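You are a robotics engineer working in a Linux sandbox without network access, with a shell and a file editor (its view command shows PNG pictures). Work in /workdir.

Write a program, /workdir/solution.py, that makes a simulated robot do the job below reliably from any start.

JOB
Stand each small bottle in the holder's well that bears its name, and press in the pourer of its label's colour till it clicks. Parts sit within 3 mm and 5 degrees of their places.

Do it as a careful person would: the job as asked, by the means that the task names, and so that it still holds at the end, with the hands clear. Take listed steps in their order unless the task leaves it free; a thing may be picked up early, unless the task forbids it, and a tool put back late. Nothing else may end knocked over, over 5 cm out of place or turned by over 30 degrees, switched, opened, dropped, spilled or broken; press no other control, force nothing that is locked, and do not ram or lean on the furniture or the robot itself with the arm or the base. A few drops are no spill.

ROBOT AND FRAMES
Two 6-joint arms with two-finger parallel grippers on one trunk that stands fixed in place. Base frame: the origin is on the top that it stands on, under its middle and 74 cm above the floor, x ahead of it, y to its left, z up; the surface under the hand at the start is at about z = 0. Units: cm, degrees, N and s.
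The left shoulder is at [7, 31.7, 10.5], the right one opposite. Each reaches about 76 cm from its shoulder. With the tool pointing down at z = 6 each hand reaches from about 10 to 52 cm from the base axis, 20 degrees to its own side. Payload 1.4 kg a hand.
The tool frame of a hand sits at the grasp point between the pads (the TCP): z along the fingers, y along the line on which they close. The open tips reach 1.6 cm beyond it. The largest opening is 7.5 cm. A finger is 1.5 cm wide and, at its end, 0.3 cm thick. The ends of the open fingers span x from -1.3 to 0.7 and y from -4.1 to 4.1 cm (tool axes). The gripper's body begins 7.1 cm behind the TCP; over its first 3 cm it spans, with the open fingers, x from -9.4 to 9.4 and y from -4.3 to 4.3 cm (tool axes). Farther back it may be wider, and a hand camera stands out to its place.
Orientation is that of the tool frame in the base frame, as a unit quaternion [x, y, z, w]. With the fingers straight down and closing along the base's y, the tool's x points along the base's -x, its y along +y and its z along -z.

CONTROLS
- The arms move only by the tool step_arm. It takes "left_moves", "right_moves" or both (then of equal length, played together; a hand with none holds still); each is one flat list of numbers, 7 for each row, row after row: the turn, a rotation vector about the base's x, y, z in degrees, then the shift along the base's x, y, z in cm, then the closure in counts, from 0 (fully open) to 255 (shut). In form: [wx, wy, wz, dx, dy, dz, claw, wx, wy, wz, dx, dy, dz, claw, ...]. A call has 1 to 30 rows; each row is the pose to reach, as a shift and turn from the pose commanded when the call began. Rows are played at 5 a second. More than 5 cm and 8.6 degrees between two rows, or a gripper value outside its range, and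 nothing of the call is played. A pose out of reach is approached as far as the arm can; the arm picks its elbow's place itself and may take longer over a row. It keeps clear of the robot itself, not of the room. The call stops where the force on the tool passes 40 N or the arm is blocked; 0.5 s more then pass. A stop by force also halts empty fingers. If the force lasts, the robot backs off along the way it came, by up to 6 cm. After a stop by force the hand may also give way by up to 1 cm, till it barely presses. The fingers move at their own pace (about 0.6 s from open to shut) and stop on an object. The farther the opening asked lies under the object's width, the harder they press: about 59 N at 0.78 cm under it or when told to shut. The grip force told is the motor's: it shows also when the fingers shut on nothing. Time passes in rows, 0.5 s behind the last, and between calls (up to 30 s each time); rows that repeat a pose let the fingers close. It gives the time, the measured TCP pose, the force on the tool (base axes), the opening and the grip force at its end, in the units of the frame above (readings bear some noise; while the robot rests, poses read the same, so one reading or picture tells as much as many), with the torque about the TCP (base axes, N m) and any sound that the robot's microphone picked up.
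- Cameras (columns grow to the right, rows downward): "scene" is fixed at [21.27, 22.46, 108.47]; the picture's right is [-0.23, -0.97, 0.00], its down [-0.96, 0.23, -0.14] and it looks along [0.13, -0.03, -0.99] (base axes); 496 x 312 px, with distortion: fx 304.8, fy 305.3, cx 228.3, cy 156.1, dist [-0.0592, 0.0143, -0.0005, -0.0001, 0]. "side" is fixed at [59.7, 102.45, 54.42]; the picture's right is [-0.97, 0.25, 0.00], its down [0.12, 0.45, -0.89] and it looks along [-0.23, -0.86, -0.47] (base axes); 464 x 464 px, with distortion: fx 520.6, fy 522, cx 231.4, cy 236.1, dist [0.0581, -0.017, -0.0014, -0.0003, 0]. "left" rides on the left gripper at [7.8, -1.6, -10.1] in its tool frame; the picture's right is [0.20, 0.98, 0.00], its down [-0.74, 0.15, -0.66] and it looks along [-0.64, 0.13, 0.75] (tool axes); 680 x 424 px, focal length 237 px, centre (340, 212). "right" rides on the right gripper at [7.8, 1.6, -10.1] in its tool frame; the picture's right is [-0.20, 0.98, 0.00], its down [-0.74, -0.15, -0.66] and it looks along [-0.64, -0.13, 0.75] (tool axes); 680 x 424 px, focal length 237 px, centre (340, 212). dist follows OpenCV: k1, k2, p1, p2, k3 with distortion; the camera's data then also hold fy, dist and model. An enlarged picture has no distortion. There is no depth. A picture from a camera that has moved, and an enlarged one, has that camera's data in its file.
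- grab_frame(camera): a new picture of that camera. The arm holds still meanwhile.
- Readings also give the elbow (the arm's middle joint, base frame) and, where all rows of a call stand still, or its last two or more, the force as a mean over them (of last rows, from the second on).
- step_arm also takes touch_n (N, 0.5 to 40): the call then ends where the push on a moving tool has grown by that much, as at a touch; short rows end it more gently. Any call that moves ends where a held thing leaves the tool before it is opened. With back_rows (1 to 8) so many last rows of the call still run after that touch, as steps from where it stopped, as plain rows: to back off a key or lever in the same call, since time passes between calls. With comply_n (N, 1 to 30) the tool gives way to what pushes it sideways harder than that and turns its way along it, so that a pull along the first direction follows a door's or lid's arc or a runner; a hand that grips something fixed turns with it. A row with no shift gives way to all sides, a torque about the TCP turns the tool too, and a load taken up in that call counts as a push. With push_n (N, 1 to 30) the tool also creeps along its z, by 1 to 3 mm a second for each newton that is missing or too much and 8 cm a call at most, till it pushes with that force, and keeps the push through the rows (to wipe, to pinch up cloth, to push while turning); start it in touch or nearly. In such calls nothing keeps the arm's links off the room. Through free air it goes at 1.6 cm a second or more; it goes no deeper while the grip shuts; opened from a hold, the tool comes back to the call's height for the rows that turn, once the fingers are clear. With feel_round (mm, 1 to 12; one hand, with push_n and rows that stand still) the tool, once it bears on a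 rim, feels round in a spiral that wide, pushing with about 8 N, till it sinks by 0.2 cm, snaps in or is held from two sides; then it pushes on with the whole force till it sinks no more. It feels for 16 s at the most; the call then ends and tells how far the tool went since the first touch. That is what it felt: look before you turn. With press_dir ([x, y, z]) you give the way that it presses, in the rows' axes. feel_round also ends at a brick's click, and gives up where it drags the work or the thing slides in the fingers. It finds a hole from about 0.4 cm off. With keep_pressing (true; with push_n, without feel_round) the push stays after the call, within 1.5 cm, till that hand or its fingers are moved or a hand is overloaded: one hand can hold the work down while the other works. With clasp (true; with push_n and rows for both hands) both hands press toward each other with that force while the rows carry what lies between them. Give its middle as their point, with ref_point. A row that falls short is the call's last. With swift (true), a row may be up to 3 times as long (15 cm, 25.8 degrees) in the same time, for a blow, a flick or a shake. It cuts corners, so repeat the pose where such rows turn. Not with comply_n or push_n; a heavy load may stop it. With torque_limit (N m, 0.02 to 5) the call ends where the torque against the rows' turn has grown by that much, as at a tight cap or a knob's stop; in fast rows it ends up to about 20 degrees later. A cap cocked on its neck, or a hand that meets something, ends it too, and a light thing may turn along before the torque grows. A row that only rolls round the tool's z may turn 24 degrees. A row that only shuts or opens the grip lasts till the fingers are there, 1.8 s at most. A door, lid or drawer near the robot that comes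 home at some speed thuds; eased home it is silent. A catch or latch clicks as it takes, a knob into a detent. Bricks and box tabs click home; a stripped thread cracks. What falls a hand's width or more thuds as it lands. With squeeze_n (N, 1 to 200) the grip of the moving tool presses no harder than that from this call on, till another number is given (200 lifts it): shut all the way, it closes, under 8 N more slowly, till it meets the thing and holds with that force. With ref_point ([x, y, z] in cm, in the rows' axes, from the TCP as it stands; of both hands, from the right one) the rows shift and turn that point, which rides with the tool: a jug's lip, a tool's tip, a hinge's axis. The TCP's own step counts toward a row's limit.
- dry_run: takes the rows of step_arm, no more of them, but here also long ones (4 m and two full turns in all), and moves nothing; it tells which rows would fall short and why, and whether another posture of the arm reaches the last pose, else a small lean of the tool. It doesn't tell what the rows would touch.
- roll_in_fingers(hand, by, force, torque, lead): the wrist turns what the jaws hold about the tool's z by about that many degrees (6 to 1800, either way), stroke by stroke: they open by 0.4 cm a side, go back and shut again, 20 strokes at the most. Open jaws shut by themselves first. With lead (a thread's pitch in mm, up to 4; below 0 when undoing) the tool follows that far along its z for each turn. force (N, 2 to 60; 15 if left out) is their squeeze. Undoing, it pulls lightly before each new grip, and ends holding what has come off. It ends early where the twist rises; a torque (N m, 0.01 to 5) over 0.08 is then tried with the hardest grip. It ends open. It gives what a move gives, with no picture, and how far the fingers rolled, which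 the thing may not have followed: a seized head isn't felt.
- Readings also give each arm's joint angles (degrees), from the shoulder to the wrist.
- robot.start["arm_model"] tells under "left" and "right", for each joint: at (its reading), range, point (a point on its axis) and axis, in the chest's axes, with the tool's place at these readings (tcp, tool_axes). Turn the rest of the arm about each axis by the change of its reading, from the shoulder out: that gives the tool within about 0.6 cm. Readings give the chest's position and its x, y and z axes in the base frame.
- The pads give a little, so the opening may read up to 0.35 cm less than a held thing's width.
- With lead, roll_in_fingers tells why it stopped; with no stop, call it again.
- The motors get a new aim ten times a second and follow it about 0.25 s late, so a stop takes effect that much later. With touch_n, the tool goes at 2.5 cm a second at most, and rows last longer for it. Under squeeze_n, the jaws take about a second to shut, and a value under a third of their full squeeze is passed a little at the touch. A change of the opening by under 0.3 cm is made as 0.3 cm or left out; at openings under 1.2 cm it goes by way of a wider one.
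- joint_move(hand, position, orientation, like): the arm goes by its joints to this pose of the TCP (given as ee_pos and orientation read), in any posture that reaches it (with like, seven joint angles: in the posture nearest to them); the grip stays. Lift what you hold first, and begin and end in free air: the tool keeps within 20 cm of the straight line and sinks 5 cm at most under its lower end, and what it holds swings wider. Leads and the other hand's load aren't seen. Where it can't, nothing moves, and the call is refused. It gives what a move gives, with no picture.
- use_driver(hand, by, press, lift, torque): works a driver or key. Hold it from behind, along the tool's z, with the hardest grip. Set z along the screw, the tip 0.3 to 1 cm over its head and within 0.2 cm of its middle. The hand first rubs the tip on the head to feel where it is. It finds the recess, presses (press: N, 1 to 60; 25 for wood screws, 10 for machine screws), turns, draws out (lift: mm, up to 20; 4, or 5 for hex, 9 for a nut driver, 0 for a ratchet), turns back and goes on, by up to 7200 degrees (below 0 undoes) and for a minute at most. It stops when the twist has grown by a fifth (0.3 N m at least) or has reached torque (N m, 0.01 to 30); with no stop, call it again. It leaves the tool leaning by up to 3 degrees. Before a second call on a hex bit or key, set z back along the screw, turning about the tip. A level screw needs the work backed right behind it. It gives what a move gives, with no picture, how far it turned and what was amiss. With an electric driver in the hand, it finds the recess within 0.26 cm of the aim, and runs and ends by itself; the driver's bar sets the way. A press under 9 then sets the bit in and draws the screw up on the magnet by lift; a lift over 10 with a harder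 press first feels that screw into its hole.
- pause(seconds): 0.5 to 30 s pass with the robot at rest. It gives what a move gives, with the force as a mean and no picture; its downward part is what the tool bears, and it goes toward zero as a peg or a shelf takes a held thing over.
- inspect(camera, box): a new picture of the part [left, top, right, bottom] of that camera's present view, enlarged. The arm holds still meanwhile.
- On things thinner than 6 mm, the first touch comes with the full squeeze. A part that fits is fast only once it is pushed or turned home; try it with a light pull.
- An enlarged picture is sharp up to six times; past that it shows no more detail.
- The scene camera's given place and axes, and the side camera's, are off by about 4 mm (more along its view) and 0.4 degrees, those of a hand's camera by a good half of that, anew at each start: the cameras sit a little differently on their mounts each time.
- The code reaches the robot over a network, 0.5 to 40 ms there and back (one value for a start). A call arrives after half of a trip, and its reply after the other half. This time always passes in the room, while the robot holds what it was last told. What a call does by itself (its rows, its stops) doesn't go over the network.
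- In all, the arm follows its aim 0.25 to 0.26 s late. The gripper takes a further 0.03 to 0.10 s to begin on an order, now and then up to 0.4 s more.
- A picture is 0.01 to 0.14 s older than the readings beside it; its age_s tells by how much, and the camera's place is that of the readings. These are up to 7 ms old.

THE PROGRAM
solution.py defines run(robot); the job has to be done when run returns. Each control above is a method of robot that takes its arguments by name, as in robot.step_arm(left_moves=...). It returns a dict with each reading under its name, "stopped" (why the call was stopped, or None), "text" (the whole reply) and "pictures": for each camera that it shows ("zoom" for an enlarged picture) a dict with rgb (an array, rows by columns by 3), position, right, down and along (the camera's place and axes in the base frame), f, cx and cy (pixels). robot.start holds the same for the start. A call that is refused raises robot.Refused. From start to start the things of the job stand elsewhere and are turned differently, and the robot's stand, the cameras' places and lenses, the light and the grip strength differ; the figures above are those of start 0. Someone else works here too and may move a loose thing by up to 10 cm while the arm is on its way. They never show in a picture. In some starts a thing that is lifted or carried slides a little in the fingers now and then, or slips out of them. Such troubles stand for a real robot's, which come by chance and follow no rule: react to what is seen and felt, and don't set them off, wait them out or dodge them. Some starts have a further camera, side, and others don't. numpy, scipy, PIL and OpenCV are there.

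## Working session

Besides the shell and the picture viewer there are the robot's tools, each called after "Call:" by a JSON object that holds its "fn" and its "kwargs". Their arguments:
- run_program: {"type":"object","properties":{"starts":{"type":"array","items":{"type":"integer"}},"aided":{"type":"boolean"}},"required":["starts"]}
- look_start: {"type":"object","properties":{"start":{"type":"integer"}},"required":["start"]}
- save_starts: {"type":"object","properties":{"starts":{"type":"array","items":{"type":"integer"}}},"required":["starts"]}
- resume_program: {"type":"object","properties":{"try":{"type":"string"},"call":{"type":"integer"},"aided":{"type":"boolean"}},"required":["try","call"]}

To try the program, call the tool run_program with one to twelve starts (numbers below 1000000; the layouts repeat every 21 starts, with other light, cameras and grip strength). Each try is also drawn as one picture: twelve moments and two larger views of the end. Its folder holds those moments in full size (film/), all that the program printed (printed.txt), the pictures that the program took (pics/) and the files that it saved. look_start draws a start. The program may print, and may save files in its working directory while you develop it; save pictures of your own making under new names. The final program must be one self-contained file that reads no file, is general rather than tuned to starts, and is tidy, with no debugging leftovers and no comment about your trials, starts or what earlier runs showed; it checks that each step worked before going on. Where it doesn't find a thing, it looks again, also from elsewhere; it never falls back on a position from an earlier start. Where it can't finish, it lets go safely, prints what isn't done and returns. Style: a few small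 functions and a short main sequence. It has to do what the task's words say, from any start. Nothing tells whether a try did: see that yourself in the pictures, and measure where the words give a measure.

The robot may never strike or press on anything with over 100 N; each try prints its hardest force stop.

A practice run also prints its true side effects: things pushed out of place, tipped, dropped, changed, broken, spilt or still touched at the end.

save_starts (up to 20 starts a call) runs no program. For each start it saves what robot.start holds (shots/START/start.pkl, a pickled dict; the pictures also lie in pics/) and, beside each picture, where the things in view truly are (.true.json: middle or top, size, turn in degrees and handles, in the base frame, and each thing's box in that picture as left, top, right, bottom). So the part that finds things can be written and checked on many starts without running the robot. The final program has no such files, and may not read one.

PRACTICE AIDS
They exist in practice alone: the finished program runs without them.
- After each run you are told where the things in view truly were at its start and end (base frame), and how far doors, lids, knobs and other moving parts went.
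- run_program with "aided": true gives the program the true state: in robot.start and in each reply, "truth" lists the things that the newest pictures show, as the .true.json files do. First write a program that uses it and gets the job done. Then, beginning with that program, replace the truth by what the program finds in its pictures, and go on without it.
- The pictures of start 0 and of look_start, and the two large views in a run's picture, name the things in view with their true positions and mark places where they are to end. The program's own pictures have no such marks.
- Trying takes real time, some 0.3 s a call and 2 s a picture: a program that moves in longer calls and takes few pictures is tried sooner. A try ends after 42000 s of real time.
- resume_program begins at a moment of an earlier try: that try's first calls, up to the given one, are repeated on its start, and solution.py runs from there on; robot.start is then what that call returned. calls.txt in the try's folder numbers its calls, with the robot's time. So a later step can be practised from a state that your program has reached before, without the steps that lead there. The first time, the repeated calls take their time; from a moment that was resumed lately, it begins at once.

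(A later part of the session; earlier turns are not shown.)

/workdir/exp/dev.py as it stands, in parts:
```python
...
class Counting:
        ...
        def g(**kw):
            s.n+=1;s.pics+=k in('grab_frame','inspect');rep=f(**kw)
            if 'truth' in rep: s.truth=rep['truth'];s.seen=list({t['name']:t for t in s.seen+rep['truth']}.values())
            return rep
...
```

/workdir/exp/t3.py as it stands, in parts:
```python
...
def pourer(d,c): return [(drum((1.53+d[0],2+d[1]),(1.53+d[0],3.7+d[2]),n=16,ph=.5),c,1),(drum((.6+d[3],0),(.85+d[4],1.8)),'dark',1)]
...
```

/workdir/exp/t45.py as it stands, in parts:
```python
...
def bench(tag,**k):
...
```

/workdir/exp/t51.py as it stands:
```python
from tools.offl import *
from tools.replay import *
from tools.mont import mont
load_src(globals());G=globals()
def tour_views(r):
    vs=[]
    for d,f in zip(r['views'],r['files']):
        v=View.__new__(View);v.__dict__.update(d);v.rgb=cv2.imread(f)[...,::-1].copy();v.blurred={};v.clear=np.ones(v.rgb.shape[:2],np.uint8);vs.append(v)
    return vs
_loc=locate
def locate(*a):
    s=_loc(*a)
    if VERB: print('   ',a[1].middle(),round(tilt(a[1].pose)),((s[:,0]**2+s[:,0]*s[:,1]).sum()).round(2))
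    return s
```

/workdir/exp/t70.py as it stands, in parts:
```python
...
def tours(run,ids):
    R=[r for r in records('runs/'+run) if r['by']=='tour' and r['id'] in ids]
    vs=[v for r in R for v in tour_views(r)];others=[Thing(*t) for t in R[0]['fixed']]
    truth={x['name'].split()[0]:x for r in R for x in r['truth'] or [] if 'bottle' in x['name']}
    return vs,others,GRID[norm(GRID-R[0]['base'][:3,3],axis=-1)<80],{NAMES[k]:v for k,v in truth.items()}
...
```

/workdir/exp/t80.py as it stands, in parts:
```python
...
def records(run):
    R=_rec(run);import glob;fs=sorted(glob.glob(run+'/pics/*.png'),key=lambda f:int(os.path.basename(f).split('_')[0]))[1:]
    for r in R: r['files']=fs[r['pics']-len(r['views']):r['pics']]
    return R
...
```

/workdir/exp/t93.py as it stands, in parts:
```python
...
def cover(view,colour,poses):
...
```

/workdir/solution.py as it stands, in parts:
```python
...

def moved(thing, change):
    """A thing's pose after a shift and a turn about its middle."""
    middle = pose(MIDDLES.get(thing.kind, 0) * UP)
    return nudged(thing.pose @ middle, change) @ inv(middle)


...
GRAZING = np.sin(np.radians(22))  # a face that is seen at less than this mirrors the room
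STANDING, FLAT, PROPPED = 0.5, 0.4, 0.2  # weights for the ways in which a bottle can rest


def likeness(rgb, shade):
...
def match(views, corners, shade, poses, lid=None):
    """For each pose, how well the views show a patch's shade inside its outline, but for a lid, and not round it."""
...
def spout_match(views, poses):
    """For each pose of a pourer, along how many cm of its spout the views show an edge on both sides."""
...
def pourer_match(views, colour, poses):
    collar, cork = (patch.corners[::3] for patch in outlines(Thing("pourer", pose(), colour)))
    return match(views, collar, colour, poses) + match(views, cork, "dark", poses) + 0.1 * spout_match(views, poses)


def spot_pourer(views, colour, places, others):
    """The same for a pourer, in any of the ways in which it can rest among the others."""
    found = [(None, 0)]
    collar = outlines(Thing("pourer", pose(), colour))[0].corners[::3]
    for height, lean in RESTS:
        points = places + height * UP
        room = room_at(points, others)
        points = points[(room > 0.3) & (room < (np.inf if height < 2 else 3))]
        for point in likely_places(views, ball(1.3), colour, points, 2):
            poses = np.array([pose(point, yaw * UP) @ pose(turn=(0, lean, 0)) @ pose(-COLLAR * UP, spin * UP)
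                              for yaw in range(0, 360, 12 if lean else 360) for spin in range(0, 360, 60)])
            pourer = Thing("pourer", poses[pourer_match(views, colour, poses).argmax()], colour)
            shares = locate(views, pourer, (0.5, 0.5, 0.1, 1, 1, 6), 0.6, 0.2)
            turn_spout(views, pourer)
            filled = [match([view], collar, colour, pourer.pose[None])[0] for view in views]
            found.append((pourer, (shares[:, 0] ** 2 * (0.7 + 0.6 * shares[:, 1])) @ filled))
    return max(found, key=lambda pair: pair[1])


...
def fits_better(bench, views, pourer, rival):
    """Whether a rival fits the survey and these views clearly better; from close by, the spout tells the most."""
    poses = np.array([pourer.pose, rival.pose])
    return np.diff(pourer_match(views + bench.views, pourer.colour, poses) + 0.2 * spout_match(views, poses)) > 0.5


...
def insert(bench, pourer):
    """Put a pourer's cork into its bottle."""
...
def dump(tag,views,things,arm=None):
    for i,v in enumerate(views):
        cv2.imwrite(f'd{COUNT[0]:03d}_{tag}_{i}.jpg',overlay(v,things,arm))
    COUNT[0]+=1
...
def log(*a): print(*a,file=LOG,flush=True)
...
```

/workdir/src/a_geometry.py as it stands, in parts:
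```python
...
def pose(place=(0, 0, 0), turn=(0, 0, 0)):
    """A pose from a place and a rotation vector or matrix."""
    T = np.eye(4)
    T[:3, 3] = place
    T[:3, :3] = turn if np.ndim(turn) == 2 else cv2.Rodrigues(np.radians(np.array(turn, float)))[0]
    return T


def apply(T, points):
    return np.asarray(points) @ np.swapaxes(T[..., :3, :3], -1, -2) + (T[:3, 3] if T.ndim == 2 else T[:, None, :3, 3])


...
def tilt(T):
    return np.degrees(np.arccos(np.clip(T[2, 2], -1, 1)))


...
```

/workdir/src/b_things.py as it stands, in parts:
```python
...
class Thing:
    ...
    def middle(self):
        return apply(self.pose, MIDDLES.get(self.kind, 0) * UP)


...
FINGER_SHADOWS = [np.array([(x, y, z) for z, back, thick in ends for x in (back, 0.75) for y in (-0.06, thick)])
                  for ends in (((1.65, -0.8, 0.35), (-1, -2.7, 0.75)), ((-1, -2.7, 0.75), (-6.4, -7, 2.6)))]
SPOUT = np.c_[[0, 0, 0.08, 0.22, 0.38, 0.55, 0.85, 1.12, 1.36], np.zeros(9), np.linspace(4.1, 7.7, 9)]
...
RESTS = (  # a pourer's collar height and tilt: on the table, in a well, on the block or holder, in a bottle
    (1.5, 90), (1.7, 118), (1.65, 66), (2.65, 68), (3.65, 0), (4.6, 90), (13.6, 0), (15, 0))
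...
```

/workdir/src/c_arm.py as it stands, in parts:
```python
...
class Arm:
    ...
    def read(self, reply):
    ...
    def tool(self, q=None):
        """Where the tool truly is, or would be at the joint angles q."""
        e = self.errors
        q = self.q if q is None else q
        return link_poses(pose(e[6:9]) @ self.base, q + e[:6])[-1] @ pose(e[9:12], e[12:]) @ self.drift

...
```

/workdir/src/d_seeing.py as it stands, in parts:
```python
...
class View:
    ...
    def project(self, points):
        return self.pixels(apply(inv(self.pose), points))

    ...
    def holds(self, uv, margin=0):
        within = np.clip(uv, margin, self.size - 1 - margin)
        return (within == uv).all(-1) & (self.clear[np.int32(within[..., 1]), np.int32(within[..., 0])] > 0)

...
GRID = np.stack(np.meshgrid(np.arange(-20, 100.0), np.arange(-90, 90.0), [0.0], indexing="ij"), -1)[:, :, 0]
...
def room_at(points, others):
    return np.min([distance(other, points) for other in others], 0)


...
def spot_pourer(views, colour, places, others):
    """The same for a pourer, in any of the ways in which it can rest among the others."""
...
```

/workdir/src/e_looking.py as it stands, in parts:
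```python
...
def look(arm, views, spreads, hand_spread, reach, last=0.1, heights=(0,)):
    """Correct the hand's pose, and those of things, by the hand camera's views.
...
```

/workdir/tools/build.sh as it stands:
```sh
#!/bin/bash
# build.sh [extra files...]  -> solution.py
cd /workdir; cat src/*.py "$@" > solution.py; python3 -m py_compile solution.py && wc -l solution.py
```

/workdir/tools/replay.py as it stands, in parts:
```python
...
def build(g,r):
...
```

Call:
{"fn": "resume_program", "kwargs": {"try": "runs/069_start237", "call": 339, "aided": true}}

```text
start 237: the program ran to its end; ended at 887 s after 289 calls; force stops 0; side effects: none; picture: runs/080_start237/film.png
truly, at the start (base frame, cm): spiced rum bottle middle [38.4, -3.9, 5.9], turned -27.0 degrees; peach syrup bottle middle [21.1, -31.4, 5.9], turned 154.0 degrees; basil syrup bottle middle [61.9, -34.4, 5.9], turned -52.0 degrees; cacao syrup bottle middle [56.6, -46.0, 5.9], turned -107.0 degrees; blue pourer middle [28.7, -44.0, 1.5], turned 28.0 degrees; orange pourer middle [43.3, -11.8, 1.5], turned 25.0 degrees; green pourer middle [14.7, -16.5, 1.5], turned 14.0 degrees; red pourer middle [29.5, -7.6, 3.1], turned -38.0 degrees; pourer block middle [31.1, -25.5, 1.4], turned -45.0 degrees; leaflet middle [55.4, 9.1, 13.3], turned -51.0 degrees
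truly, at the end (base frame, cm): spiced rum bottle middle [30.9, -7.6, 6.9], turned -24.0 degrees; peach syrup bottle middle [36.9, -13.7, 6.9], turned 179.0 degrees; basil syrup bottle middle [42.9, -19.7, 6.9], turned 2.0 degrees; cacao syrup bottle middle [48.9, -25.7, 6.9], turned -120.0 degrees; blue pourer middle [32.6, -42.8, 1.5], turned -7.0 degrees; orange pourer middle [42.9, -45.9, 1.4], turned -15.0 degrees; green pourer middle [14.7, -16.5, 1.5], turned 14.0 degrees; red pourer middle [19.5, 2.1, 1.5], turned -123.0 degrees; pourer block middle [31.1, -25.5, 1.4], turned -45.0 degrees
ld 66 0 {'centre': [33.8, -41.3, 2.1], 'yaw': -85.0, 'tilt': 66, 'foot_top_z': [-1.1, 5.3]} believed 111.0
  left {'centre': [33.4, -42.2, 1.5], 'yaw': -17.0, 'tilt': 90, 'foot_top_z': [-0.4, 3.4]} believed 66.0
  seen {'centre': [33.4, -42.2, 1.5], 'yaw': -17.0, 'tilt': 90, 'foot_top_z': [-0.4, 3.4]} believed 90.0
setback the arm was stopped: stopped in row 9 (right hand): the held thing left the tool; the commanded pose is now the measured one
held 66 0 {'centre': [33.7, -41.2, 2.1], 'yaw': -65.0, 'tilt': 66, 'foot_top_z': [-1.3, 5.5]} believed 110.0
  left {'centre': [35.1, -42.3, 1.4], 'yaw': 177.0, 'tilt': 90, 'foot_top_z': [-0.7, 3.6]} believed 66.0
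  seen {'centre': [35.1, -42.3, 1.4], 'yaw': 177.0, 'tilt': 90, 'foot_top_z': [-0.7, 3.6]} believed 90.0
held 50 1.5 {'centre': [33.7, -41.1, 4.3], 'yaw': -151.0, 'tilt': 51, 'foot_top_z': [0.1, 8.4]} believed 110.0
  left {'centre': [33.1, -42.5, 1.5], 'yaw': 175.0, 'tilt': 90, 'foot_top_z': [-0.6, 3.5]} believed 50.0
  seen {'centre': [33.1, -42.5, 1.5], 'yaw': 175.0, 'tilt': 90, 'foot_top_z': [-0.6, 3.5]} believed 90.0
held 118 0 {'centre': [33.9, -40.8, 2.7], 'yaw': 125.0, 'tilt': 114, 'foot_top_z': [-0.8, 6.2]} believed 110.0
  left {'centre': [33.7, -38.9, 1.5], 'yaw': 162.0, 'tilt': 90, 'foot_top_z': [-0.4, 3.3]} believed 118.0
  seen {'centre': [33.7, -38.9, 1.5], 'yaw': 162.0, 'tilt': 90, 'foot_top_z': [-0.4, 3.3]} believed 90.0
setback the arm was stopped: stopped in row 7 (right hand): the held thing left the tool; the commanded pose is now the measured one
held 70 3 {'centre': [33.4, -40.9, 4.7], 'yaw': -79.0, 'tilt': 71, 'foot_top_z': [1.7, 7.6]} believed 110.0
  left {'centre': [32.6, -43.4, 1.5], 'yaw': -15.0, 'tilt': 90, 'foot_top_z': [-0.5, 3.4]} believed 70.0
  seen {'centre': [32.6, -43.4, 1.5], 'yaw': -15.0, 'tilt': 90, 'foot_top_z': [-0.5, 3.4]} believed 90.0
held 110 3 {'centre': [33.8, -41.0, 4.1], 'yaw': 29.0, 'tilt': 111, 'foot_top_z': [0.8, 7.3]} believed 110.0
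  left {'centre': [34.6, -41.7, 1.5], 'yaw': 161.0, 'tilt': 90, 'foot_top_z': [-0.4, 3.3]} believed 110.0
  seen {'centre': [34.6, -41.7, 1.5], 'yaw': 161.0, 'tilt': 90, 'foot_top_z': [-0.4, 3.3]} believed 90.0
held 60 3 {'centre': [33.7, -41.2, 5.0], 'yaw': -122.0, 'tilt': 60, 'foot_top_z': [1.5, 8.6]} believed 110.0
  left {'centre': [32.6, -42.8, 1.5], 'yaw': -7.0, 'tilt': 90, 'foot_top_z': [-0.3, 3.2]} believed 60.0
  seen {'centre': [32.6, -42.8, 1.5], 'yaw': -7.0, 'tilt': 90, 'foot_top_z': [-0.3, 3.2]} believed 90.0
```

```bash
cd /workdir; cut -c1-150 runs/080_start237/printed.txt; ls runs | tail -4; diff -r src src_074 && echo "src = src_074"; wc -l solution.py; grep -n "118\|(1.65\|RESTS" src/*.py
```

```text
start {'centre': [28.7, -44.0, 1.5], 'yaw': 28.0, 'tilt': 90, 'foot_top_z': [-0.3, 3.2]} believed 90.0
held 66 0 {'centre': [33.7, -41.4, 2.2], 'yaw': -26.0, 'tilt': 66, 'foot_top_z': [-1.2, 5.6]} believed 100.0
  left {'centre': [34.8, -42.5, 1.4], 'yaw': -19.0, 'tilt': 90, 'foot_top_z': [-0.4, 3.2]} believed 66.0
  seen {'centre': [34.8, -42.5, 1.4], 'yaw': -19.0, 'tilt': 90, 'foot_top_z': [-0.4, 3.2]} believed 90.0
held 66 0 {'centre': [33.8, -41.3, 2.1], 'yaw': -85.0, 'tilt': 66, 'foot_top_z': [-1.1, 5.3]} believed 111.0
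  left {'centre': [33.4, -42.2, 1.5], 'yaw': -17.0, 'tilt': 90, 'foot_top_z': [-0.4, 3.4]} believed 66.0
  seen {'centre': [33.4, -42.2, 1.5], 'yaw': -17.0, 'tilt': 90, 'foot_top_z': [-0.4, 3.4]} believed 90.0
setback the arm was stopped: stopped in row 9 (right hand): the held thing left the tool; the commanded pose is now the measured one
held 66 0 {'centre': [33.7, -41.2, 2.1], 'yaw': -65.0, 'tilt': 66, 'foot_top_z': [-1.3, 5.5]} believed 110.0
  left {'centre': [35.1, -42.3, 1.4], 'yaw': 177.0, 'tilt': 90, 'foot_top_z': [-0.7, 3.6]} believed 66.0
  seen {'centre': [35.1, -42.3, 1.4], 'yaw': 177.0, 'tilt': 90, 'foot_top_z': [-0.7, 3.6]} believed 90.0
held 50 1.5 {'centre': [33.7, -41.1, 4.3], 'yaw': -151.0, 'tilt': 51, 'foot_top_z': [0.1, 8.4]} believed 110.0
  left {'centre': [33.1, -42.5, 1.5], 'yaw': 175.0, 'tilt': 90, 'foot_top_z': [-0.6, 3.5]} believed 50.0
  seen {'centre': [33.1, -42.5, 1.5], 'yaw': 175.0, 'tilt': 90, 'foot_top_z': [-0.6, 3.5]} believed 90.0
held 118 0 {'centre': [33.9, -40.8, 2.7], 'yaw': 125.0, 'tilt': 114, 'foot_top_z': [-0.8, 6.2]} believed 110.0
  left {'centre': [33.7, -38.9, 1.5], 'yaw': 162.0, 'tilt': 90, 'foot_top_z': [-0.4, 3.3]} believed 118.0
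  seen {'centre': [33.7, -38.9, 1.5], 'yaw': 162.0, 'tilt': 90, 'foot_top_z': [-0.4, 3.3]} believed 90.0
setback the arm was stopped: stopped in row 7 (right hand): the held thing left the tool; the commanded pose is now the measured one
held 70 3 {'centre': [33.4, -40.9, 4.7], 'yaw': -79.0, 'tilt': 71, 'foot_top_z': [1.7, 7.6]} believed 110.0
  left {'centre': [32.6, -43.4, 1.5], 'yaw': -15.0, 'tilt': 90, 'foot_top_z': [-0.5, 3.4]} believed 70.0
  seen {'centre': [32.6, -43.4, 1.5], 'yaw': -15.0, 'tilt': 90, 'foot_top_z': [-0.5, 3.4]} believed 90.0
held 110 3 {'centre': [33.8, -41.0, 4.1], 'yaw': 29.0, 'tilt': 111, 'foot_top_z': [0.8, 7.3]} believed 110.0
  left {'centre': [34.6, -41.7, 1.5], 'yaw': 161.0, 'tilt': 90, 'foot_top_z': [-0.4, 3.3]} believed 110.0
  seen {'centre': [34.6, -41.7, 1.5], 'yaw': 161.0, 'tilt': 90, 'foot_top_z': [-0.4, 3.3]} believed 90.0
held 60 3 {'centre': [33.7, -41.2, 5.0], 'yaw': -122.0, 'tilt': 60, 'foot_top_z': [1.5, 8.6]} believed 110.0
  left {'centre': [32.6, -42.8, 1.5], 'yaw': -7.0, 'tilt': 90, 'foot_top_z': [-0.3, 3.2]} believed 60.0
  seen {'centre': [32.6, -42.8, 1.5], 'yaw': -7.0, 'tilt': 90, 'foot_top_z': [-0.3, 3.2]} believed 90.0
076_start274
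077_start274
078_start274
080_start237
src = src_074
1724 solution.py
src/b_things.py:64:                  for ends in (((1.65, -0.8, 0.35), (-1, -2.7, 0.75)), ((-1, -2.7, 0.75), (-6.4, -7, 2.6)))]
src/b_things.py:67:RESTS = (  # a pourer's collar height and tilt: on the table, in a well, on the block or holder, in a bottle
src/b_things.py:68:    (1.5, 90), (1.7, 118), (1.65, 66), (2.65, 68), (3.65, 0), (4.6, 90), (13.6, 0), (15, 0))
src/d_seeing.py:325:    for height, lean in RESTS:
```

```bash
cd /workdir; sed -i 's/(1.5, 90), (1.7, 118), (1.65, 66), (2.65, 68)/(1.5, 90), (1.7, 118), (2.65, 68)/' src/b_things.py; tools/build.sh; diff solution.py v/final_074.py; cat exp/t70.py | head -30
```

```text
1586 solution.py
156c156
<     (1.5, 90), (1.7, 118), (2.65, 68), (3.65, 0), (4.6, 90), (13.6, 0), (15, 0))
---
>     (1.5, 90), (1.7, 118), (1.65, 66), (2.65, 68), (3.65, 0), (4.6, 90), (13.6, 0), (15, 0))
exec(open('exp/t51.py').read().split('_loc=locate')[0])
import time
def tours(run,ids):
    R=[r for r in records('runs/'+run) if r['by']=='tour' and r['id'] in ids]
    vs=[v for r in R for v in tour_views(r)];others=[Thing(*t) for t in R[0]['fixed']]
    truth={x['name'].split()[0]:x for r in R for x in r['truth'] or [] if 'bottle' in x['name']}
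    return vs,others,GRID[norm(GRID-R[0]['base'][:3,3],axis=-1)<80],{NAMES[k]:v for k,v in truth.items()}
CASES=[('044_start156',[54],'red'),('044_start156',[54,62],'red'),('048_start162',[20],'green'),('049_start162',[20],'green'),('049_start162',[41],'red'),('056_start187',[22],'orange'),('056_start187',[22,30],'orange'),('056_start187',[71],'orange'),('056_start187',[79,87],'orange'),('056_start187',[99],'orange')]
```

```bash
cd /workdir; cat > exp/t94.py <<'E'
exec(open('exp/t70.py').read())
NEW=g['RESTS'];OLD=NEW[:2]+((1.65,66),)+NEW[2:]
for run,c in (('042_start127','orange'),('043_start147','orange'),('044_start126','orange'),('044_start148','orange'),('044_start152','blue'),('049_start162','orange'),('050_start183','blue'),('054_start187','blue'),('060_start202','red'),('069_start232','orange'),('069_start236','blue')):
    if not os.path.exists(f'runs/{run}/pics'): print(run,'no pics');continue
    for r in [r for r in records('runs/'+run) if r['by']=='tour']:
        vs,others,places,_=tours(run,[r['id']]);out=[]
        for rests in (OLD,NEW):
            g['RESTS']=rests;p,s=g['spot_pourer'](vs,c,places,others)
            out.append((p and p.middle().round(1),p and round(tilt(p.pose)),p and round(np.degrees(np.arctan2(p.pose[1,2],p.pose[0,2]))),round(s,2)))
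            if not p or abs(tilt(p.pose)-66)>1.6: break
        print(run,r['id'],c,*out,flush=True)
E
timeout 560 python3 - < exp/t94.py
```

```text
Traceback (most recent call last):
  File "<stdin>", line 2, in <module>
NameError: name 'g' is not defined. Did you mean: 'G'?
```

```bash
cd /workdir; sed -n 1,14p exp/t51.py | cut -c1-200; sed -i "s/^NEW=/g=spot_pourer.__globals__;NEW=/" exp/t94.py; timeout 560 python3 - < exp/t94.py
```

```text
from tools.offl import *
from tools.replay import *
from tools.mont import mont
load_src(globals());G=globals()
def tour_views(r):
    vs=[]
    for d,f in zip(r['views'],r['files']):
        v=View.__new__(View);v.__dict__.update(d);v.rgb=cv2.imread(f)[...,::-1].copy();v.blurred={};v.clear=np.ones(v.rgb.shape[:2],np.uint8);vs.append(v)
    return vs
_loc=locate
def locate(*a):
    s=_loc(*a)
    if VERB: print('   ',a[1].middle(),round(tilt(a[1].pose)),((s[:,0]**2+s[:,0]*s[:,1]).sum()).round(2))
    return s
042_start127 20 orange (array([33.1, -0.8,  1.6]), 66, 70, np.float64(2.35)) (array([33. , -1. ,  1.5]), 90, 68, np.float64(2.12))
043_start147 20 orange (array([57.2, 45. ,  1.6]), 66, 9, np.float64(2.62)) (array([57. , 45. ,  1.5]), 90, 4, np.float64(1.98))
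044_start126 20 orange (array([56.4, 44.6,  1.6]), 66, 7, np.float64(2.3)) (array([56.2, 44.6,  1.5]), 90, 5, np.float64(2.27))
044_start126 38 orange (array([44.5, 43.8,  1.5]), 90, 118, np.float64(4.42))
044_start126 96 orange (array([42.1, 33.3,  1.5]), 90, -65, np.float64(0.2))
044_start148 20 orange (array([34.3,  0.4,  1.6]), 66, 69, np.float64(1.67)) (array([34.2,  0.2,  1.5]), 90, 68, np.float64(1.51))
044_start148 97 orange (array([20.4,  0.5,  1.6]), 90, 143, np.float64(4.45))
044_start148 107 orange (array([20.3, 25.6,  1.5]), 90, -152, np.float64(1.22))
044_start152 20 blue (array([ 45. , -11.3,   1.6]), 67, 90, np.float64(3.69)) (array([ 45. , -11.6,   1.5]), 90, 84, np.float64(3.02))
049_start162 20 orange (array([14.4,  0.3,  1.5]), 90, 91, np.float64(2.72))
049_start162 41 orange (array([14.4,  0.6,  1.7]), 67, 92, np.float64(2.11)) (array([14.4,  0.4,  1.5]), 90, 91, np.float64(2.03))
050_start183 20 blue (array([ 53.9, -15.5,   1.5]), 90, 171, np.float64(4.51))
050_start183 30 blue (array([ 57.8, -22.9,   1.6]), 118, 145, np.float64(1.18))
054_start187 20 blue (array([ 51.2, -52.9,   1.7]), 66, -70, np.float64(1.58)) (array([ 51.1, -52.7,   1.5]), 90, -62, np.float64(1.54))
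054_start187 70 blue (array([ 53.8, -51.4,   1.5]), 90, -60, np.float64(2.29))
060_start202 20 red (array([26.1, 10.2,  1.5]), 90, -137, np.float64(2.23))
060_start202 107 red (array([ 45.5, -34.5,   1.6]), 66, -60, np.float64(4.09)) (array([ 45.5, -34.5,   1.7]), 118, 115, np.float64(3.01))
069_start232 20 orange (array([33.1, -1. ,  4.6]), 90, 69, np.float64(1.24))
069_start232 35 orange (array([ 22.1, -10.1,   1.7]), 66, 69, np.float64(2.33)) (array([ 22.1, -10. ,   1.8]), 118, -114, np.float64(2.02))
069_start236 20 blue (array([ 45.7, -10.6,   1.6]), 66, 88, np.float64(2.56)) (array([ 45.7, -10.9,   1.5]), 90, 83, np.float64(2.54))
```

```bash
cd /workdir; cat > /tmp/x.py <<'E'
exec(open('exp/t70.py').read())
NEW=RESTS;rows=[]
for run,i,c in (('060_start202',107,'red'),('069_start232',35,'orange'),('050_start183',30,'blue')):
    vs,others,places,_=tours(run,[i]);G['RESTS']=((1.65,66),);p,s=spot_pourer(vs,c,places,others);out=[]
    print(run,p.middle(),tilt(p.pose),'room',room_at(apply(p.pose,SPOUT),others).min().round(2),room_at(p.middle()[None],others))
    for v in vs:
        m=p.middle();L=apply(inv(v.pose),m);uv=v.project(m)
        if L[2]<3 or not v.holds(uv): continue
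        n=220;k=n/2/(6*v.f[0]/L[2]);out.append((k,cv2.warpAffine(((v.rgb[...,::-1]/255)**.75*255).astype(np.uint8),np.array([[k,0,n/2-k*uv[0]],[0,k,n/2-k*uv[1]]]),(n,n),flags=cv2.INTER_CUBIC)))
    out=[o[1] for o in sorted(out,key=lambda o:o[0])[:6]];rows.append(np.hstack(out+[0*out[0]]*(6-len(out))))
cv2.imwrite('v/m.jpg',np.vstack(rows))
E
python3 - < /tmp/x.py; grep -A14 "== survey 29s" runs/060_start202/log.txt | grep -v " t=" | cut -c1-200 | tail -8;  grep -A24 "== survey 39s" runs/069_start232/log.txt | grep -v " t=" | cut -c1-200 | tail -12
```

```text
060_start202 [ 45.49 -34.54   1.6 ] 65.66390654144787 room 10.37 [9.18]
069_start232 [ 22.06 -10.06   1.71] 65.67321656613325 room 0.28 [2.47]
050_start183 [ 57.54 -22.81   1.61] 66.16003756539355 room 1.18 [3.19]
== survey 29s | None block [ 20.9 -21.5  -0. ] 0 | blue bottle [20.7 -3.7  7. ] 0 | orange bottle [26.7 -9.5  7. ] 0 | green bottle [ 32.5 -15.5   7. ] 0 | red bottle [ 38.7 -21.6   7. ] 0 | blue pour
>> insert red pourer
saved 574 insert
>> take red pourer
>> reach_for red pourer
 look d107 hand [ 0.05  0.06 -0.17 -0.13 -0.12 -0.  ] | h 0.0  | pr [0.86 0.73] [-0.45 -0.45  0.01  0.23  0.17  0.44]
 look d108 hand [-0.06 -0.07  0.23 -0.03 -0.03 -0.01] | h 0.0  | pr [0.74 0.9 ] [ 0.06  0.08 -0.    0.04  0.05  0.66]
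== survey 39s | None block [ 31.3 -24.8  -0. ] 0 | blue bottle [26.5 13.4  6. ] 0 | orange bottle [12.2  6.7  6. ] 0 | green bottle [51.6 -8.9  6. ] 0 | red bottle [ 44.  -47.7   6. ] 0 | blue pourer 
>> set_aside green pourer
saved 119 set_aside
>> take green pourer
>> reach_for green pourer
 look d035 hand [ 0.02  0.02  0.05 -0.05 -0.02 -0.  ] | h 0.0  | pg [0.91 0.32] [-0.13 -0.13 -0.    0.08  0.02  1.36]
 look d036 hand [-0.03  0.01 -0.06  0.06  0.03  0.  ] | h 0.0  | pg [0.91 0.37] [ 0.12 -0.07  0.   -0.08 -0.03 -0.33]
 look d037 hand [0.08 0.09 0.09 0.05 0.01 0.01] | h 0.0  | pg [0.9  0.24] [-0.12 -0.14  0.   -0.06 -0.03 -0.16]
<< reach_for 15.1s (3, 0.0)
<< take 17.8s 
>> bring
<< bring 14.1s 
```

View /workdir/v/m.jpg

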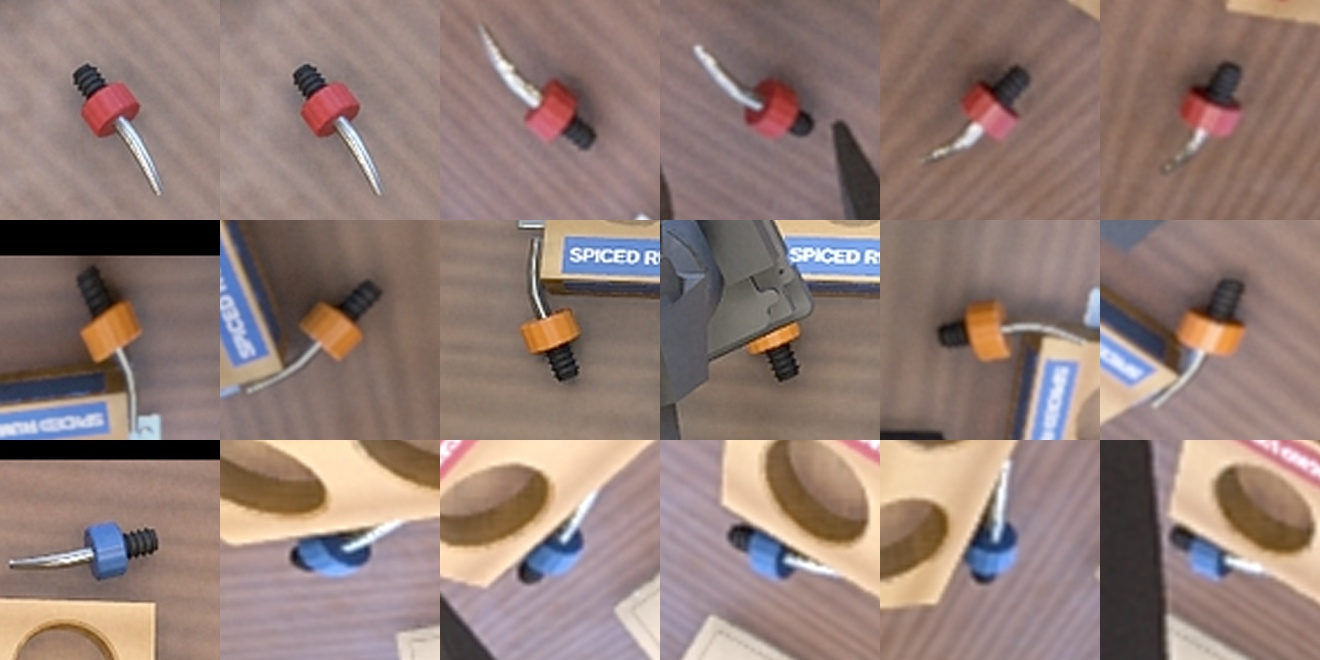

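```bash
cd /workdir; cp src_074/b_things.py src/b_things.py; tools/build.sh; cmp solution.py v/final_074.py && echo restored; cat > exp/t95.py <<'E'
exec(open('exp/t70.py').read())
import re,glob,sys
PART=int(os.environ['PART']);res=[];t0=time.time();ALL=RESTS
special=['060_start202','050_start183','069_start232','042_start127','043_start147','044_start126','044_start148','044_start152','049_start162','054_start187','069_start236']
runs=special+[r[5:-10] for r in sorted(glob.glob('runs/0[4-7]*/looks.pkl'))[::-1] if r[5:-10] not in special and r[5:8] not in('076','077','078','056','059','073')]
for run in runs[PART::2]:
    if not os.path.exists(f'runs/{run}/pics'): continue
    R=[r for r in records('runs/'+run) if r['by']=='tour'];k=0;seen=set()
    n=0;lines=[]
    for l in open(f'runs/{run}/log.txt'):
        m=re.match(r' look d(\d+)',l)
        if m: n=int(m[1])+1
        if l.startswith('== survey'):
            ids=[r['id'] for r in R[k:] if r['id']<=n];k+=len(ids)
            if not ids: continue
            vs,others,places,_=tours(run,ids)
            for c,xyz,tl in re.findall(r'(\w+) pourer \[([^\]]*)\] (\d+)',l):
                xyz=np.array(xyz.split(),float)
                if xyz[2]>2: continue
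                near=places[norm((places-xyz)[:,:2],axis=1)<2.5];row={}
                for rest in ALL[:3]:
                    G['RESTS']=(rest,);p,s=spot_pourer(vs,c,near,others)
                    if p: row[rest[1]]=dict(s=s,spout=p.votes[0],pm=pourer_match(vs,c,p.pose[None])[0],pose=p.pose,shown=sum(bool(v.holds(v.project(p.middle()))) for v in vs))
                res.append(dict(run=run,ids=ids,colour=c,tilt=int(tl),row=row))
    pickle.dump(res,open(f'exp/rests{PART}.pkl','wb'))
    if time.time()-t0>480: break
print(len(res),run)
E
(PART=0 OMP_NUM_THREADS=1 python3 - < exp/t95.py & PART=1 OMP_NUM_THREADS=1 python3 - < exp/t95.py; wait) 2>&1 | tail
```

```text
1586 solution.py
restored
  File "/workdir/src/d_seeing.py", line 247, in likely_places
    points = points[np.max([view.tint(points[None] + corners.mean(0), shade)[0] for view in views], 0) > 0.15]
                            ~~~~~~~~~^^^^^^^^^^^^^^^^^^^^^^^^^^^^^^^^^^^^^^^
  File "/workdir/src/d_seeing.py", line 64, in tint
    return likeness(self.sample(uv, 1.0), shade) * self.holds(uv)
                                                   ~~~~~~~~~~^^^^
  File "/workdir/src/d_seeing.py", line 54, in holds
    return (within == uv).all(-1) & (self.clear[np.int32(within[..., 1]), np.int32(within[..., 0])] > 0)
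                                     ~~~~~~~~~~^^^^^^^^^^^^^^^^^^^^^^^^^^^^^^^^^^^^^^^^^^^^^^^^^^^^
IndexError: index 352 is out of bounds for axis 0 with size 312
```

```bash
cd /workdir; python3 - <<'E'
s=open('exp/t95.py').read()
s=s.replace("            vs,others,places,_=tours(run,ids)\n","            vs,others,places,_=tours(run,ids)\n            if any(tuple(v.size)!=v.rgb.shape[1::-1] for v in vs): continue\n")
open('exp/t95.py','w').write(s)
E
(PART=0 OMP_NUM_THREADS=1 python3 - < exp/t95.py & PART=1 OMP_NUM_THREADS=1 python3 - < exp/t95.py; wait) 2>&1 | tail -5
cat > exp/t96.py <<'E'
import pickle,numpy as np
np.set_printoptions(precision=2,suppress=True,linewidth=190)
res=sum((pickle.load(open(f'exp/rests{k}.pkl','rb')) for k in (0,1)),[])
print(len(res))
for r in res:
    w=r['row']
    if 90 not in w: print(r['run'],r['ids'],r['colour'],'no 90');continue
    if any(k in w and (w[k]['s']>w[90]['s']*0.97 or w[k]['pm']>w[90]['pm']+0.1) for k in (66,118)):
        print(r['run'][:3],r['run'][9:],r['ids'],r['colour'][0],r['tilt'],'n',w[90]['shown'],*[f"| {k}: s{w[k]['s']:.2f} sp{w[k]['spout']:.1f} pm{w[k]['pm']:.2f} {'F' if w[k]['pose'][:2,2]@w[90]['pose'][:2,2]<0 else ' '}" for k in (90,66,118) if k in w])
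E
python3 - < exp/t96.py
```

```text
161 040_start102
197 040_start101
358
060 202 [107] r 66 n 7 | 90: s1.12 sp10.3 pm7.46   | 66: s4.09 sp13.0 pm10.16   | 118: s3.01 sp1.7 pm5.71 F
069 232 [35] o 66 n 8 | 90: s1.20 sp2.6 pm8.55   | 66: s2.33 sp10.9 pm11.17   | 118: s2.02 sp-3.7 pm4.92 F
043 147 [20] o 66 n 9 | 90: s1.98 sp7.9 pm8.97   | 66: s2.62 sp-0.6 pm6.93   | 118: s1.47 sp6.6 pm5.04 F
044 148 [20] o 66 n 8 | 90: s1.51 sp7.9 pm5.09   | 66: s1.67 sp-1.2 pm4.74   | 118: s0.97 sp-2.9 pm2.69 F
049 162 [41] o 67 n 7 | 90: s2.03 sp5.6 pm8.73   | 66: s2.11 sp0.8 pm8.43   | 118: s0.92 sp-2.0 pm3.17 F
069 236 [20] b 66 n 10 | 90: s2.54 sp18.7 pm9.51   | 66: s2.56 sp-5.1 pm6.33   | 118: s1.84 sp-3.6 pm4.59 F
050 183 [30] b 66 n 8 | 90: s1.11 sp11.3 pm5.45   | 66: s1.17 sp7.1 pm4.95   | 118: s1.18 sp8.8 pm4.90  
042 127 [20] o 66 n 8 | 90: s2.12 sp8.6 pm5.67   | 66: s2.35 sp-0.3 pm5.05   | 118: s1.16 sp-4.9 pm2.65 F
044 126 [20] o 66 n 9 | 90: s2.27 sp8.9 pm9.65   | 66: s2.30 sp-0.8 pm7.62   | 118: s1.40 sp5.2 pm4.99 F
044 152 [20] b 67 n 11 | 90: s3.02 sp19.7 pm11.71   | 66: s3.69 sp-5.3 pm7.82   | 118: s1.26 sp8.0 pm8.70  
054 187 [20] b 66 n 6 | 90: s1.54 sp1.1 pm6.62   | 66: s1.58 sp1.4 pm5.71   | 118: s0.65 sp1.1 pm2.69 F
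060 210 [20] o 90 n 8 | 90: s2.62 sp6.5 pm9.06   | 66: s2.60 sp-1.2 pm7.30   | 118: s1.71 sp3.5 pm5.02 F
042 126 [20] o 90 n 9 | 90: s2.43 sp9.1 pm9.87   | 66: s2.36 sp-1.8 pm7.46   | 118: s1.37 sp6.9 pm5.08 F
```

```bash
cd /workdir; cat > exp/t97.py <<'E'
exec(open('exp/t70.py').read())
import glob
PART=int(os.environ['PART']);res=[];t0=time.time();ALL=RESTS
special=['060_start202','069_start232','044_start148','050_start183']
runs=special+[r[5:-10] for r in sorted(glob.glob('runs/0[4-8]*/looks.pkl'))[::-1] if r[5:-10] not in special and r[5:8] not in('076','077','078','056','059','073')]
for run in runs[PART::2]:
    if not os.path.exists(f'runs/{run}/pics'): continue
    R=records('runs/'+run);tr=[r for r in R if r['by']=='tour']
    for r in R:
        if r['by']!='refine' or len(r['files'])<2: continue
        main=[t for t in r['things'] if t[0]=='pourer' and t[3] is not None and t[3][0]==0.7 and t[3][3]==0.5]
        if not main: continue
        arm,vs,sp=build(G,r);th=[t for t in sp if t.kind=='pourer' and t.colour==main[0][2]][0]
        if any(tuple(v.size)!=v.rgb.shape[1::-1] for v in vs): continue
        for view, corners, side in itertools.product(vs, FINGER_SHADOWS, (-1, 1)):
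            view.cover(apply(arm.tool(), (corners + [0, arm.opening / 2, 0]) * [1, side, 1]))
        sh=look(arm,vs,sp,*r['args'])[0][th].max(0)
        if sh[0]<0.35: continue
        near=GRID[norm((GRID-th.middle())[...,:2],axis=-1)<2.5];row={};others=[t for t in sp if t is not th]
        for rest in ALL[:4]:
            G['RESTS']=(rest,);p,s=spot_pourer(vs,th.colour,near,others)
            if p: row[rest[1]]=dict(s=s,spout=p.votes[0],pm=pourer_match(vs,th.colour,p.pose[None])[0],pose=p.pose)
        res.append(dict(run=run,ids=r['id'],colour=th.colour,tilt=round(tilt(th.pose)),row=row,sh=sh,pose=th.pose))
    pickle.dump(res,open(f'exp/close{PART}.pkl','wb'))
    if time.time()-t0>480: break
print(len(res),run)
E
(PART=0 OMP_NUM_THREADS=1 python3 - < exp/t97.py & PART=1 OMP_NUM_THREADS=1 python3 - < exp/t97.py; wait) 2>&1 | tail -5
cat > exp/t98.py <<'E'
import pickle,numpy as np
from collections import Counter
res=sum((pickle.load(open(f'exp/close{k}.pkl','rb')) for k in (0,1)),[])
flat=[r for r in res if abs(r['tilt']-90)<4 and 90 in r['row']];print(len(res),len(flat))
for name,f in dict(s=lambda w:w['s'],pm=lambda w:w['pm'],pm2=lambda w:w['pm']+.2*w['spout'],spm=lambda w:w['pm']+w['s'],spm2=lambda w:w['pm']+w['s']+.1*w['spout']).items():
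    d=np.array([max([f(w) for k,w in r['row'].items() if k in(66,118)]+[0])-f(r['row'][90]) for r in flat])
    print(name,[(m,int((d>m).sum())) for m in (0,.1,.2,.3,.5,.8)],'median',np.median(d).round(2))
for r in res:
    if abs(r['tilt']-90)>4:
        w=r['row'];print(r['run'],r['ids'],r['colour'],r['tilt'],r['sh'].round(2),*[f"| {k}: s{w[k]['s']:.2f} sp{w[k]['spout']:.1f} pm{w[k]['pm']:.2f}" for k in (90,66,118) if k in w])
E
python3 - < exp/t98.py
```

```text
240 040_start101
232 040_start102
472 455
s [(0, 18), (0.1, 6), (0.2, 4), (0.3, 3), (0.5, 0), (0.8, 0)] median -0.76
pm [(0, 79), (0.1, 59), (0.2, 50), (0.3, 36), (0.5, 15), (0.8, 5)] median -0.68
pm2 [(0, 64), (0.1, 51), (0.2, 34), (0.3, 26), (0.5, 20), (0.8, 12)] median -0.94
spm [(0, 30), (0.1, 24), (0.2, 20), (0.3, 17), (0.5, 10), (0.8, 4)] median -1.49
spm2 [(0, 28), (0.1, 18), (0.2, 16), (0.3, 14), (0.5, 10), (0.8, 6)] median -1.63
060_start202 107 red 66 [0.86 0.73] | 90: s0.36 sp2.9 pm2.27 | 66: s1.34 sp3.2 pm3.22 | 118: s0.10 sp2.8 pm2.23
044_start148 61 blue 118 [0.51 0.58] | 90: s1.10 sp2.8 pm3.15 | 66: s0.11 sp3.5 pm2.63 | 118: s0.34 sp3.1 pm2.13
044_start148 71 orange 66 [0.62 0.45] | 90: s0.88 sp2.8 pm2.18 | 66: s0.52 sp1.1 pm2.37 | 118: s0.26 sp0.4 pm1.44
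069_start236 63 blue 67 [0.59 0.43] | 90: s1.62 sp3.5 pm3.81 | 66: s0.44 sp2.2 pm1.80 | 118: s0.08 sp-0.8 pm0.67
060_start203 72 orange 66 [0.36 0.13] | 90: s1.01 sp5.2 pm3.03 | 66: s0.53 sp1.3 pm2.05 | 118: s0.53 sp0.7 pm2.65
049_start162 65 orange 66 [0.6  0.48] | 90: s1.08 sp2.0 pm3.22 | 66: s0.50 sp0.5 pm3.22 | 118: s0.29 sp-0.9 pm1.69
043_start147 24 orange 66 [0.68 0.26] | 90: s0.50 sp0.5 pm2.01 | 66: s0.29 sp-0.9 pm2.50 | 118: s0.29 sp1.4 pm1.33
043_start147 68 orange 66 [0.6  0.64] | 90: s1.02 sp2.4 pm3.91 | 66: s0.64 sp1.7 pm3.84 | 118: s0.28 sp1.2 pm2.70
042_start126 111 green 67 [0.51 0.95] | 90: s1.00 sp1.1 pm3.50 | 66: s0.60 sp2.3 pm3.45 | 118: s0.39 sp3.0 pm2.84
069_start232 87 orange 66 [0.53 0.73] | 90: s0.05 sp2.7 pm2.29 | 66: s0.22 sp3.5 pm3.20 | 118: s0.15 sp-0.0 pm0.71
050_start183 30 blue 66 [0.67 0.06] | 90: s1.19 sp4.5 pm2.40 | 66: s0.27 sp-1.4 pm2.12 | 118: s0.15 sp5.3 pm2.01
060_start208 107 red 66 [0.67 0.74] | 90: s0.41 sp4.2 pm2.46 | 66: s1.01 sp4.2 pm3.46 | 118: s0.69 sp-1.6 pm1.76
054_start187 60 blue 66 [0.5  0.58] | 90: s1.34 sp0.2 pm3.44 | 66: s0.42 sp-0.6 pm3.45 | 118: s0.17 sp0.4 pm1.47
044_start152 54 blue 67 [0.67 0.39] | 90: s0.97 sp4.2 pm3.76 | 66: s0.36 sp1.2 pm1.54 | 118: s0.15 sp0.2 pm2.08
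044_start126 25 orange 66 [0.56 0.3 ] | 90: s0.05 sp2.8 pm0.91 | 66: s0.38 sp-1.1 pm2.42 | 118: s0.21 sp1.2 pm1.21
043_start140 68 orange 118 [0.52 0.24] | 90: s1.13 sp2.4 pm4.05 | 66: s0.32 sp2.0 pm3.89 | 118: s0.23 sp3.0 pm2.64
042_start127 71 orange 66 [0.55 0.41] | 90: s0.83 sp1.1 pm1.98 | 66: s0.49 sp-0.3 pm2.48 | 118: s0.31 sp-1.1 pm1.75
```

```bash
cd /workdir; cat > /tmp/x.py <<'E'
import pickle,numpy as np
for name in ('rests','close'):
    res=sum((pickle.load(open(f'exp/{name}{k}.pkl','rb')) for k in (0,1)),[]);out=[]
    for r in res:
        w=r['row']
        if 90 not in w: continue
        k=max((k for k in w if k in(66,118)),key=lambda k:w[k]['s'],default=None)
        if k: out.append((w[k]['s']/max(w[90]['s'],1e-3),k,r['run'][:3]+'/'+r['run'][9:],r['ids'],r['colour'][0],r['tilt'],round(w[90]['s'],2),round(w[k]['s'],2),r.get('sh',np.zeros(2)).round(2)))
    out.sort(key=lambda o:-o[0]);print(name,len(out))
    for o in out:
        if o[0]>1: print('  %.2f'%o[0],*o[1:])
E
python3 - < /tmp/x.py
```

```text
rests 358
  3.64 66 060/202 [107] r 66 1.12 4.09 [0. 0.]
  1.94 66 069/232 [35] o 66 1.2 2.33 [0. 0.]
  1.32 66 043/147 [20] o 66 1.98 2.62 [0. 0.]
  1.22 66 044/152 [20] b 67 3.02 3.69 [0. 0.]
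  1.11 66 042/127 [20] o 66 2.12 2.35 [0. 0.]
  1.11 66 044/148 [20] o 66 1.51 1.67 [0. 0.]
  1.06 118 050/183 [30] b 66 1.11 1.18 [0. 0.]
  1.04 66 049/162 [41] o 67 2.03 2.11 [0. 0.]
  1.03 66 054/187 [20] b 66 1.54 1.58 [0. 0.]
  1.02 66 044/126 [20] o 66 2.27 2.3 [0. 0.]
  1.01 66 069/236 [20] b 66 2.54 2.56 [0. 0.]
close 472
  74.61 66 050/183 35 r 90 0.01 0.39 [0.77 0.56]
  10.66 66 050/186 25 g 90 0.01 0.1 [0.72 0.38]
  6.92 66 044/126 25 o 66 0.05 0.38 [0.56 0.3 ]
  6.40 66 050/182 20 o 90 0.02 0.12 [0.81 0.17]
  4.73 66 060/207 25 g 90 0.0 0.02 [0.52 0.49]
  4.24 66 069/232 87 o 66 0.05 0.22 [0.53 0.73]
  3.76 66 060/202 107 r 66 0.36 1.34 [0.86 0.73]
  3.61 118 050/181 26 o 89 0.07 0.27 [0.81 0.36]
  3.38 66 044/157 35 g 90 0.16 0.53 [0.75 0.19]
  2.68 66 043/136 28 g 90 0.26 0.7 [0.79 0.37]
  2.67 118 060/203 20 o 90 0.03 0.09 [0.67 0.  ]
  2.52 66 043/140 20 o 90 0.06 0.16 [0.77 0.19]
  2.48 66 060/208 107 r 66 0.41 1.01 [0.67 0.74]
  2.11 66 044/157 69 g 90 0.19 0.39 [0.62 0.3 ]
  1.97 66 060/202 26 o 90 0.09 0.17 [0.75 0.35]
  1.80 66 043/139 26 o 90 0.09 0.17 [0.75 0.4 ]
  1.74 66 069/229 25 o 90 0.16 0.28 [0.91 0.28]
  1.49 66 044/145 41 r 90 0.07 0.1 [0.87 0.42]
  1.43 118 042/124 25 o 90 0.15 0.21 [0.86 0.32]
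  1.33 66 054/187 20 o 90 0.18 0.24 [0.91 0.32]
  1.20 118 043/144 25 g 90 0.08 0.09 [0.53 0.57]
  1.17 118 044/148 107 o 90 0.24 0.29 [0.58 0.28]
```

```bash
cd /workdir; python3 - <<'E'
import sys
sys.path.insert(0,'tools'); from sub import *
sub('b','''def moved(thing, change):''','''def tipped(pourer):
    """Whether a pourer on the table leans on its cork or its spout; it mostly rolls flat instead."""
    return pourer.middle()[2] < 2 and abs(tilt(pourer.pose) - 90) > 12


def moved(thing, change):''')
sub('d','''a bottle can rest
''','''a bottle can rest
TIPPED = 0.6  # the weight for a tipped pourer, against one that rests otherwise
''')
sub('d','''            found.append((pourer, (shares[:, 0] ** 2 * (0.7 + 0.6 * shares[:, 1])) @ filled))
''','''            sureness = (shares[:, 0] ** 2 * (0.7 + 0.6 * shares[:, 1])) @ filled
            found.append((pourer, sureness * (TIPPED if tipped(pourer) else 1)))
''')
sub('g','''    return np.diff(pourer_match(views + bench.views, pourer.colour, poses) + 0.2 * spout_match(views, poses)) > 0.5
''','''    fits = pourer_match(views + bench.views, pourer.colour, poses) + 0.2 * spout_match(views, poses)
    return fits[1] - tipped(rival) > fits[0] - tipped(pourer) + 0.5
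''')
E
tools/build.sh; diff solution.py v/final_074.py
cat > exp/t99.py <<'E'
exec(open('exp/t70.py').read())
res=sum((pickle.load(open(f'exp/close{k}.pkl','rb')) for k in (0,1)),[])
class B: pass
for c in res:
    if abs(c['tilt']-90)<4: continue
    R=records('runs/'+c['run']);r=[r for r in R if r['id']==c['ids'] and r['by']=='refine'][0]
    arm,vs,sp=build(G,r);th=[t for t in sp if t.kind=='pourer' and t.colour==c['colour']][0]
    for view, corners, side in itertools.product(vs, FINGER_SHADOWS, (-1, 1)):
        view.cover(apply(arm.tool(), (corners + [0, arm.opening / 2, 0]) * [1, side, 1]))
    sh=look(arm,vs,sp,*r['args'])[0][th].max(0)
    rival,s=spot_pourer(vs,th.colour,GRID[norm((GRID-th.middle())[...,:2],axis=-1)<2],[t for t in sp if t is not th])
    b=B();out=[]
    for b.views in ([],tour_views([t for t in R if t['by']=='tour' and t['id']<=r['id']][-1])): out.append(bool(rival and s>.15 and fits_better(b,vs,th,rival)))
    print(c['run'],c['ids'],c['tilt'],'sought',sh[1]<.7,'rival',rival and round(tilt(rival.pose)),round(s,2),'taken',out,flush=True)
E
python3 - < exp/t99.py
```

```text
1594 solution.py
143,147d142
< def tipped(pourer):
<     """Whether a pourer on the table leans on its cork or its spout; it mostly rolls flat instead."""
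<     return pourer.middle()[2] < 2 and abs(tilt(pourer.pose) - 90) > 12
< 
< 
509d503
< TIPPED = 0.6  # the weight for a tipped pourer, against one that rests otherwise
838,839c832
<             sureness = (shares[:, 0] ** 2 * (0.7 + 0.6 * shares[:, 1])) @ filled
<             found.append((pourer, sureness * (TIPPED if tipped(pourer) else 1)))
---
>             found.append((pourer, (shares[:, 0] ** 2 * (0.7 + 0.6 * shares[:, 1])) @ filled))
1232,1233c1225
<     fits = pourer_match(views + bench.views, pourer.colour, poses) + 0.2 * spout_match(views, poses)
<     return fits[1] - tipped(rival) > fits[0] - tipped(pourer) + 0.5
---
>     return np.diff(pourer_match(views + bench.views, pourer.colour, poses) + 0.2 * spout_match(views, poses)) > 0.5
060_start202 107 66 sought False rival 66 0.8 taken [False, False]
044_start148 61 118 sought True rival 90 1.1 taken [True, True]
044_start148 71 66 sought True rival 91 0.88 taken [True, True]
069_start236 63 67 sought True rival 90 1.62 taken [True, True]
060_start203 72 66 sought True rival 90 1.01 taken [True, True]
049_start162 65 66 sought True rival 90 1.08 taken [True, True]
043_start147 24 66 sought True rival 91 0.5 taken [True, True]
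043_start147 68 66 sought True rival 91 1.02 taken [True, True]
042_start126 111 67 sought False rival 91 1.0 taken [True, True]
069_start232 87 66 sought False rival 66 0.13 taken [False, False]
050_start183 30 66 sought True rival 90 1.19 taken [True, True]
060_start208 107 66 sought False rival 66 0.6 taken [False, False]
054_start187 60 66 sought True rival 90 1.34 taken [True, True]
044_start152 54 67 sought True rival 91 0.97 taken [True, True]
044_start126 25 66 sought True rival 66 0.23 taken [False, False]
043_start140 68 118 sought True rival 91 1.13 taken [True, True]
042_start127 71 66 sought True rival 90 0.83 taken [True, True]
```

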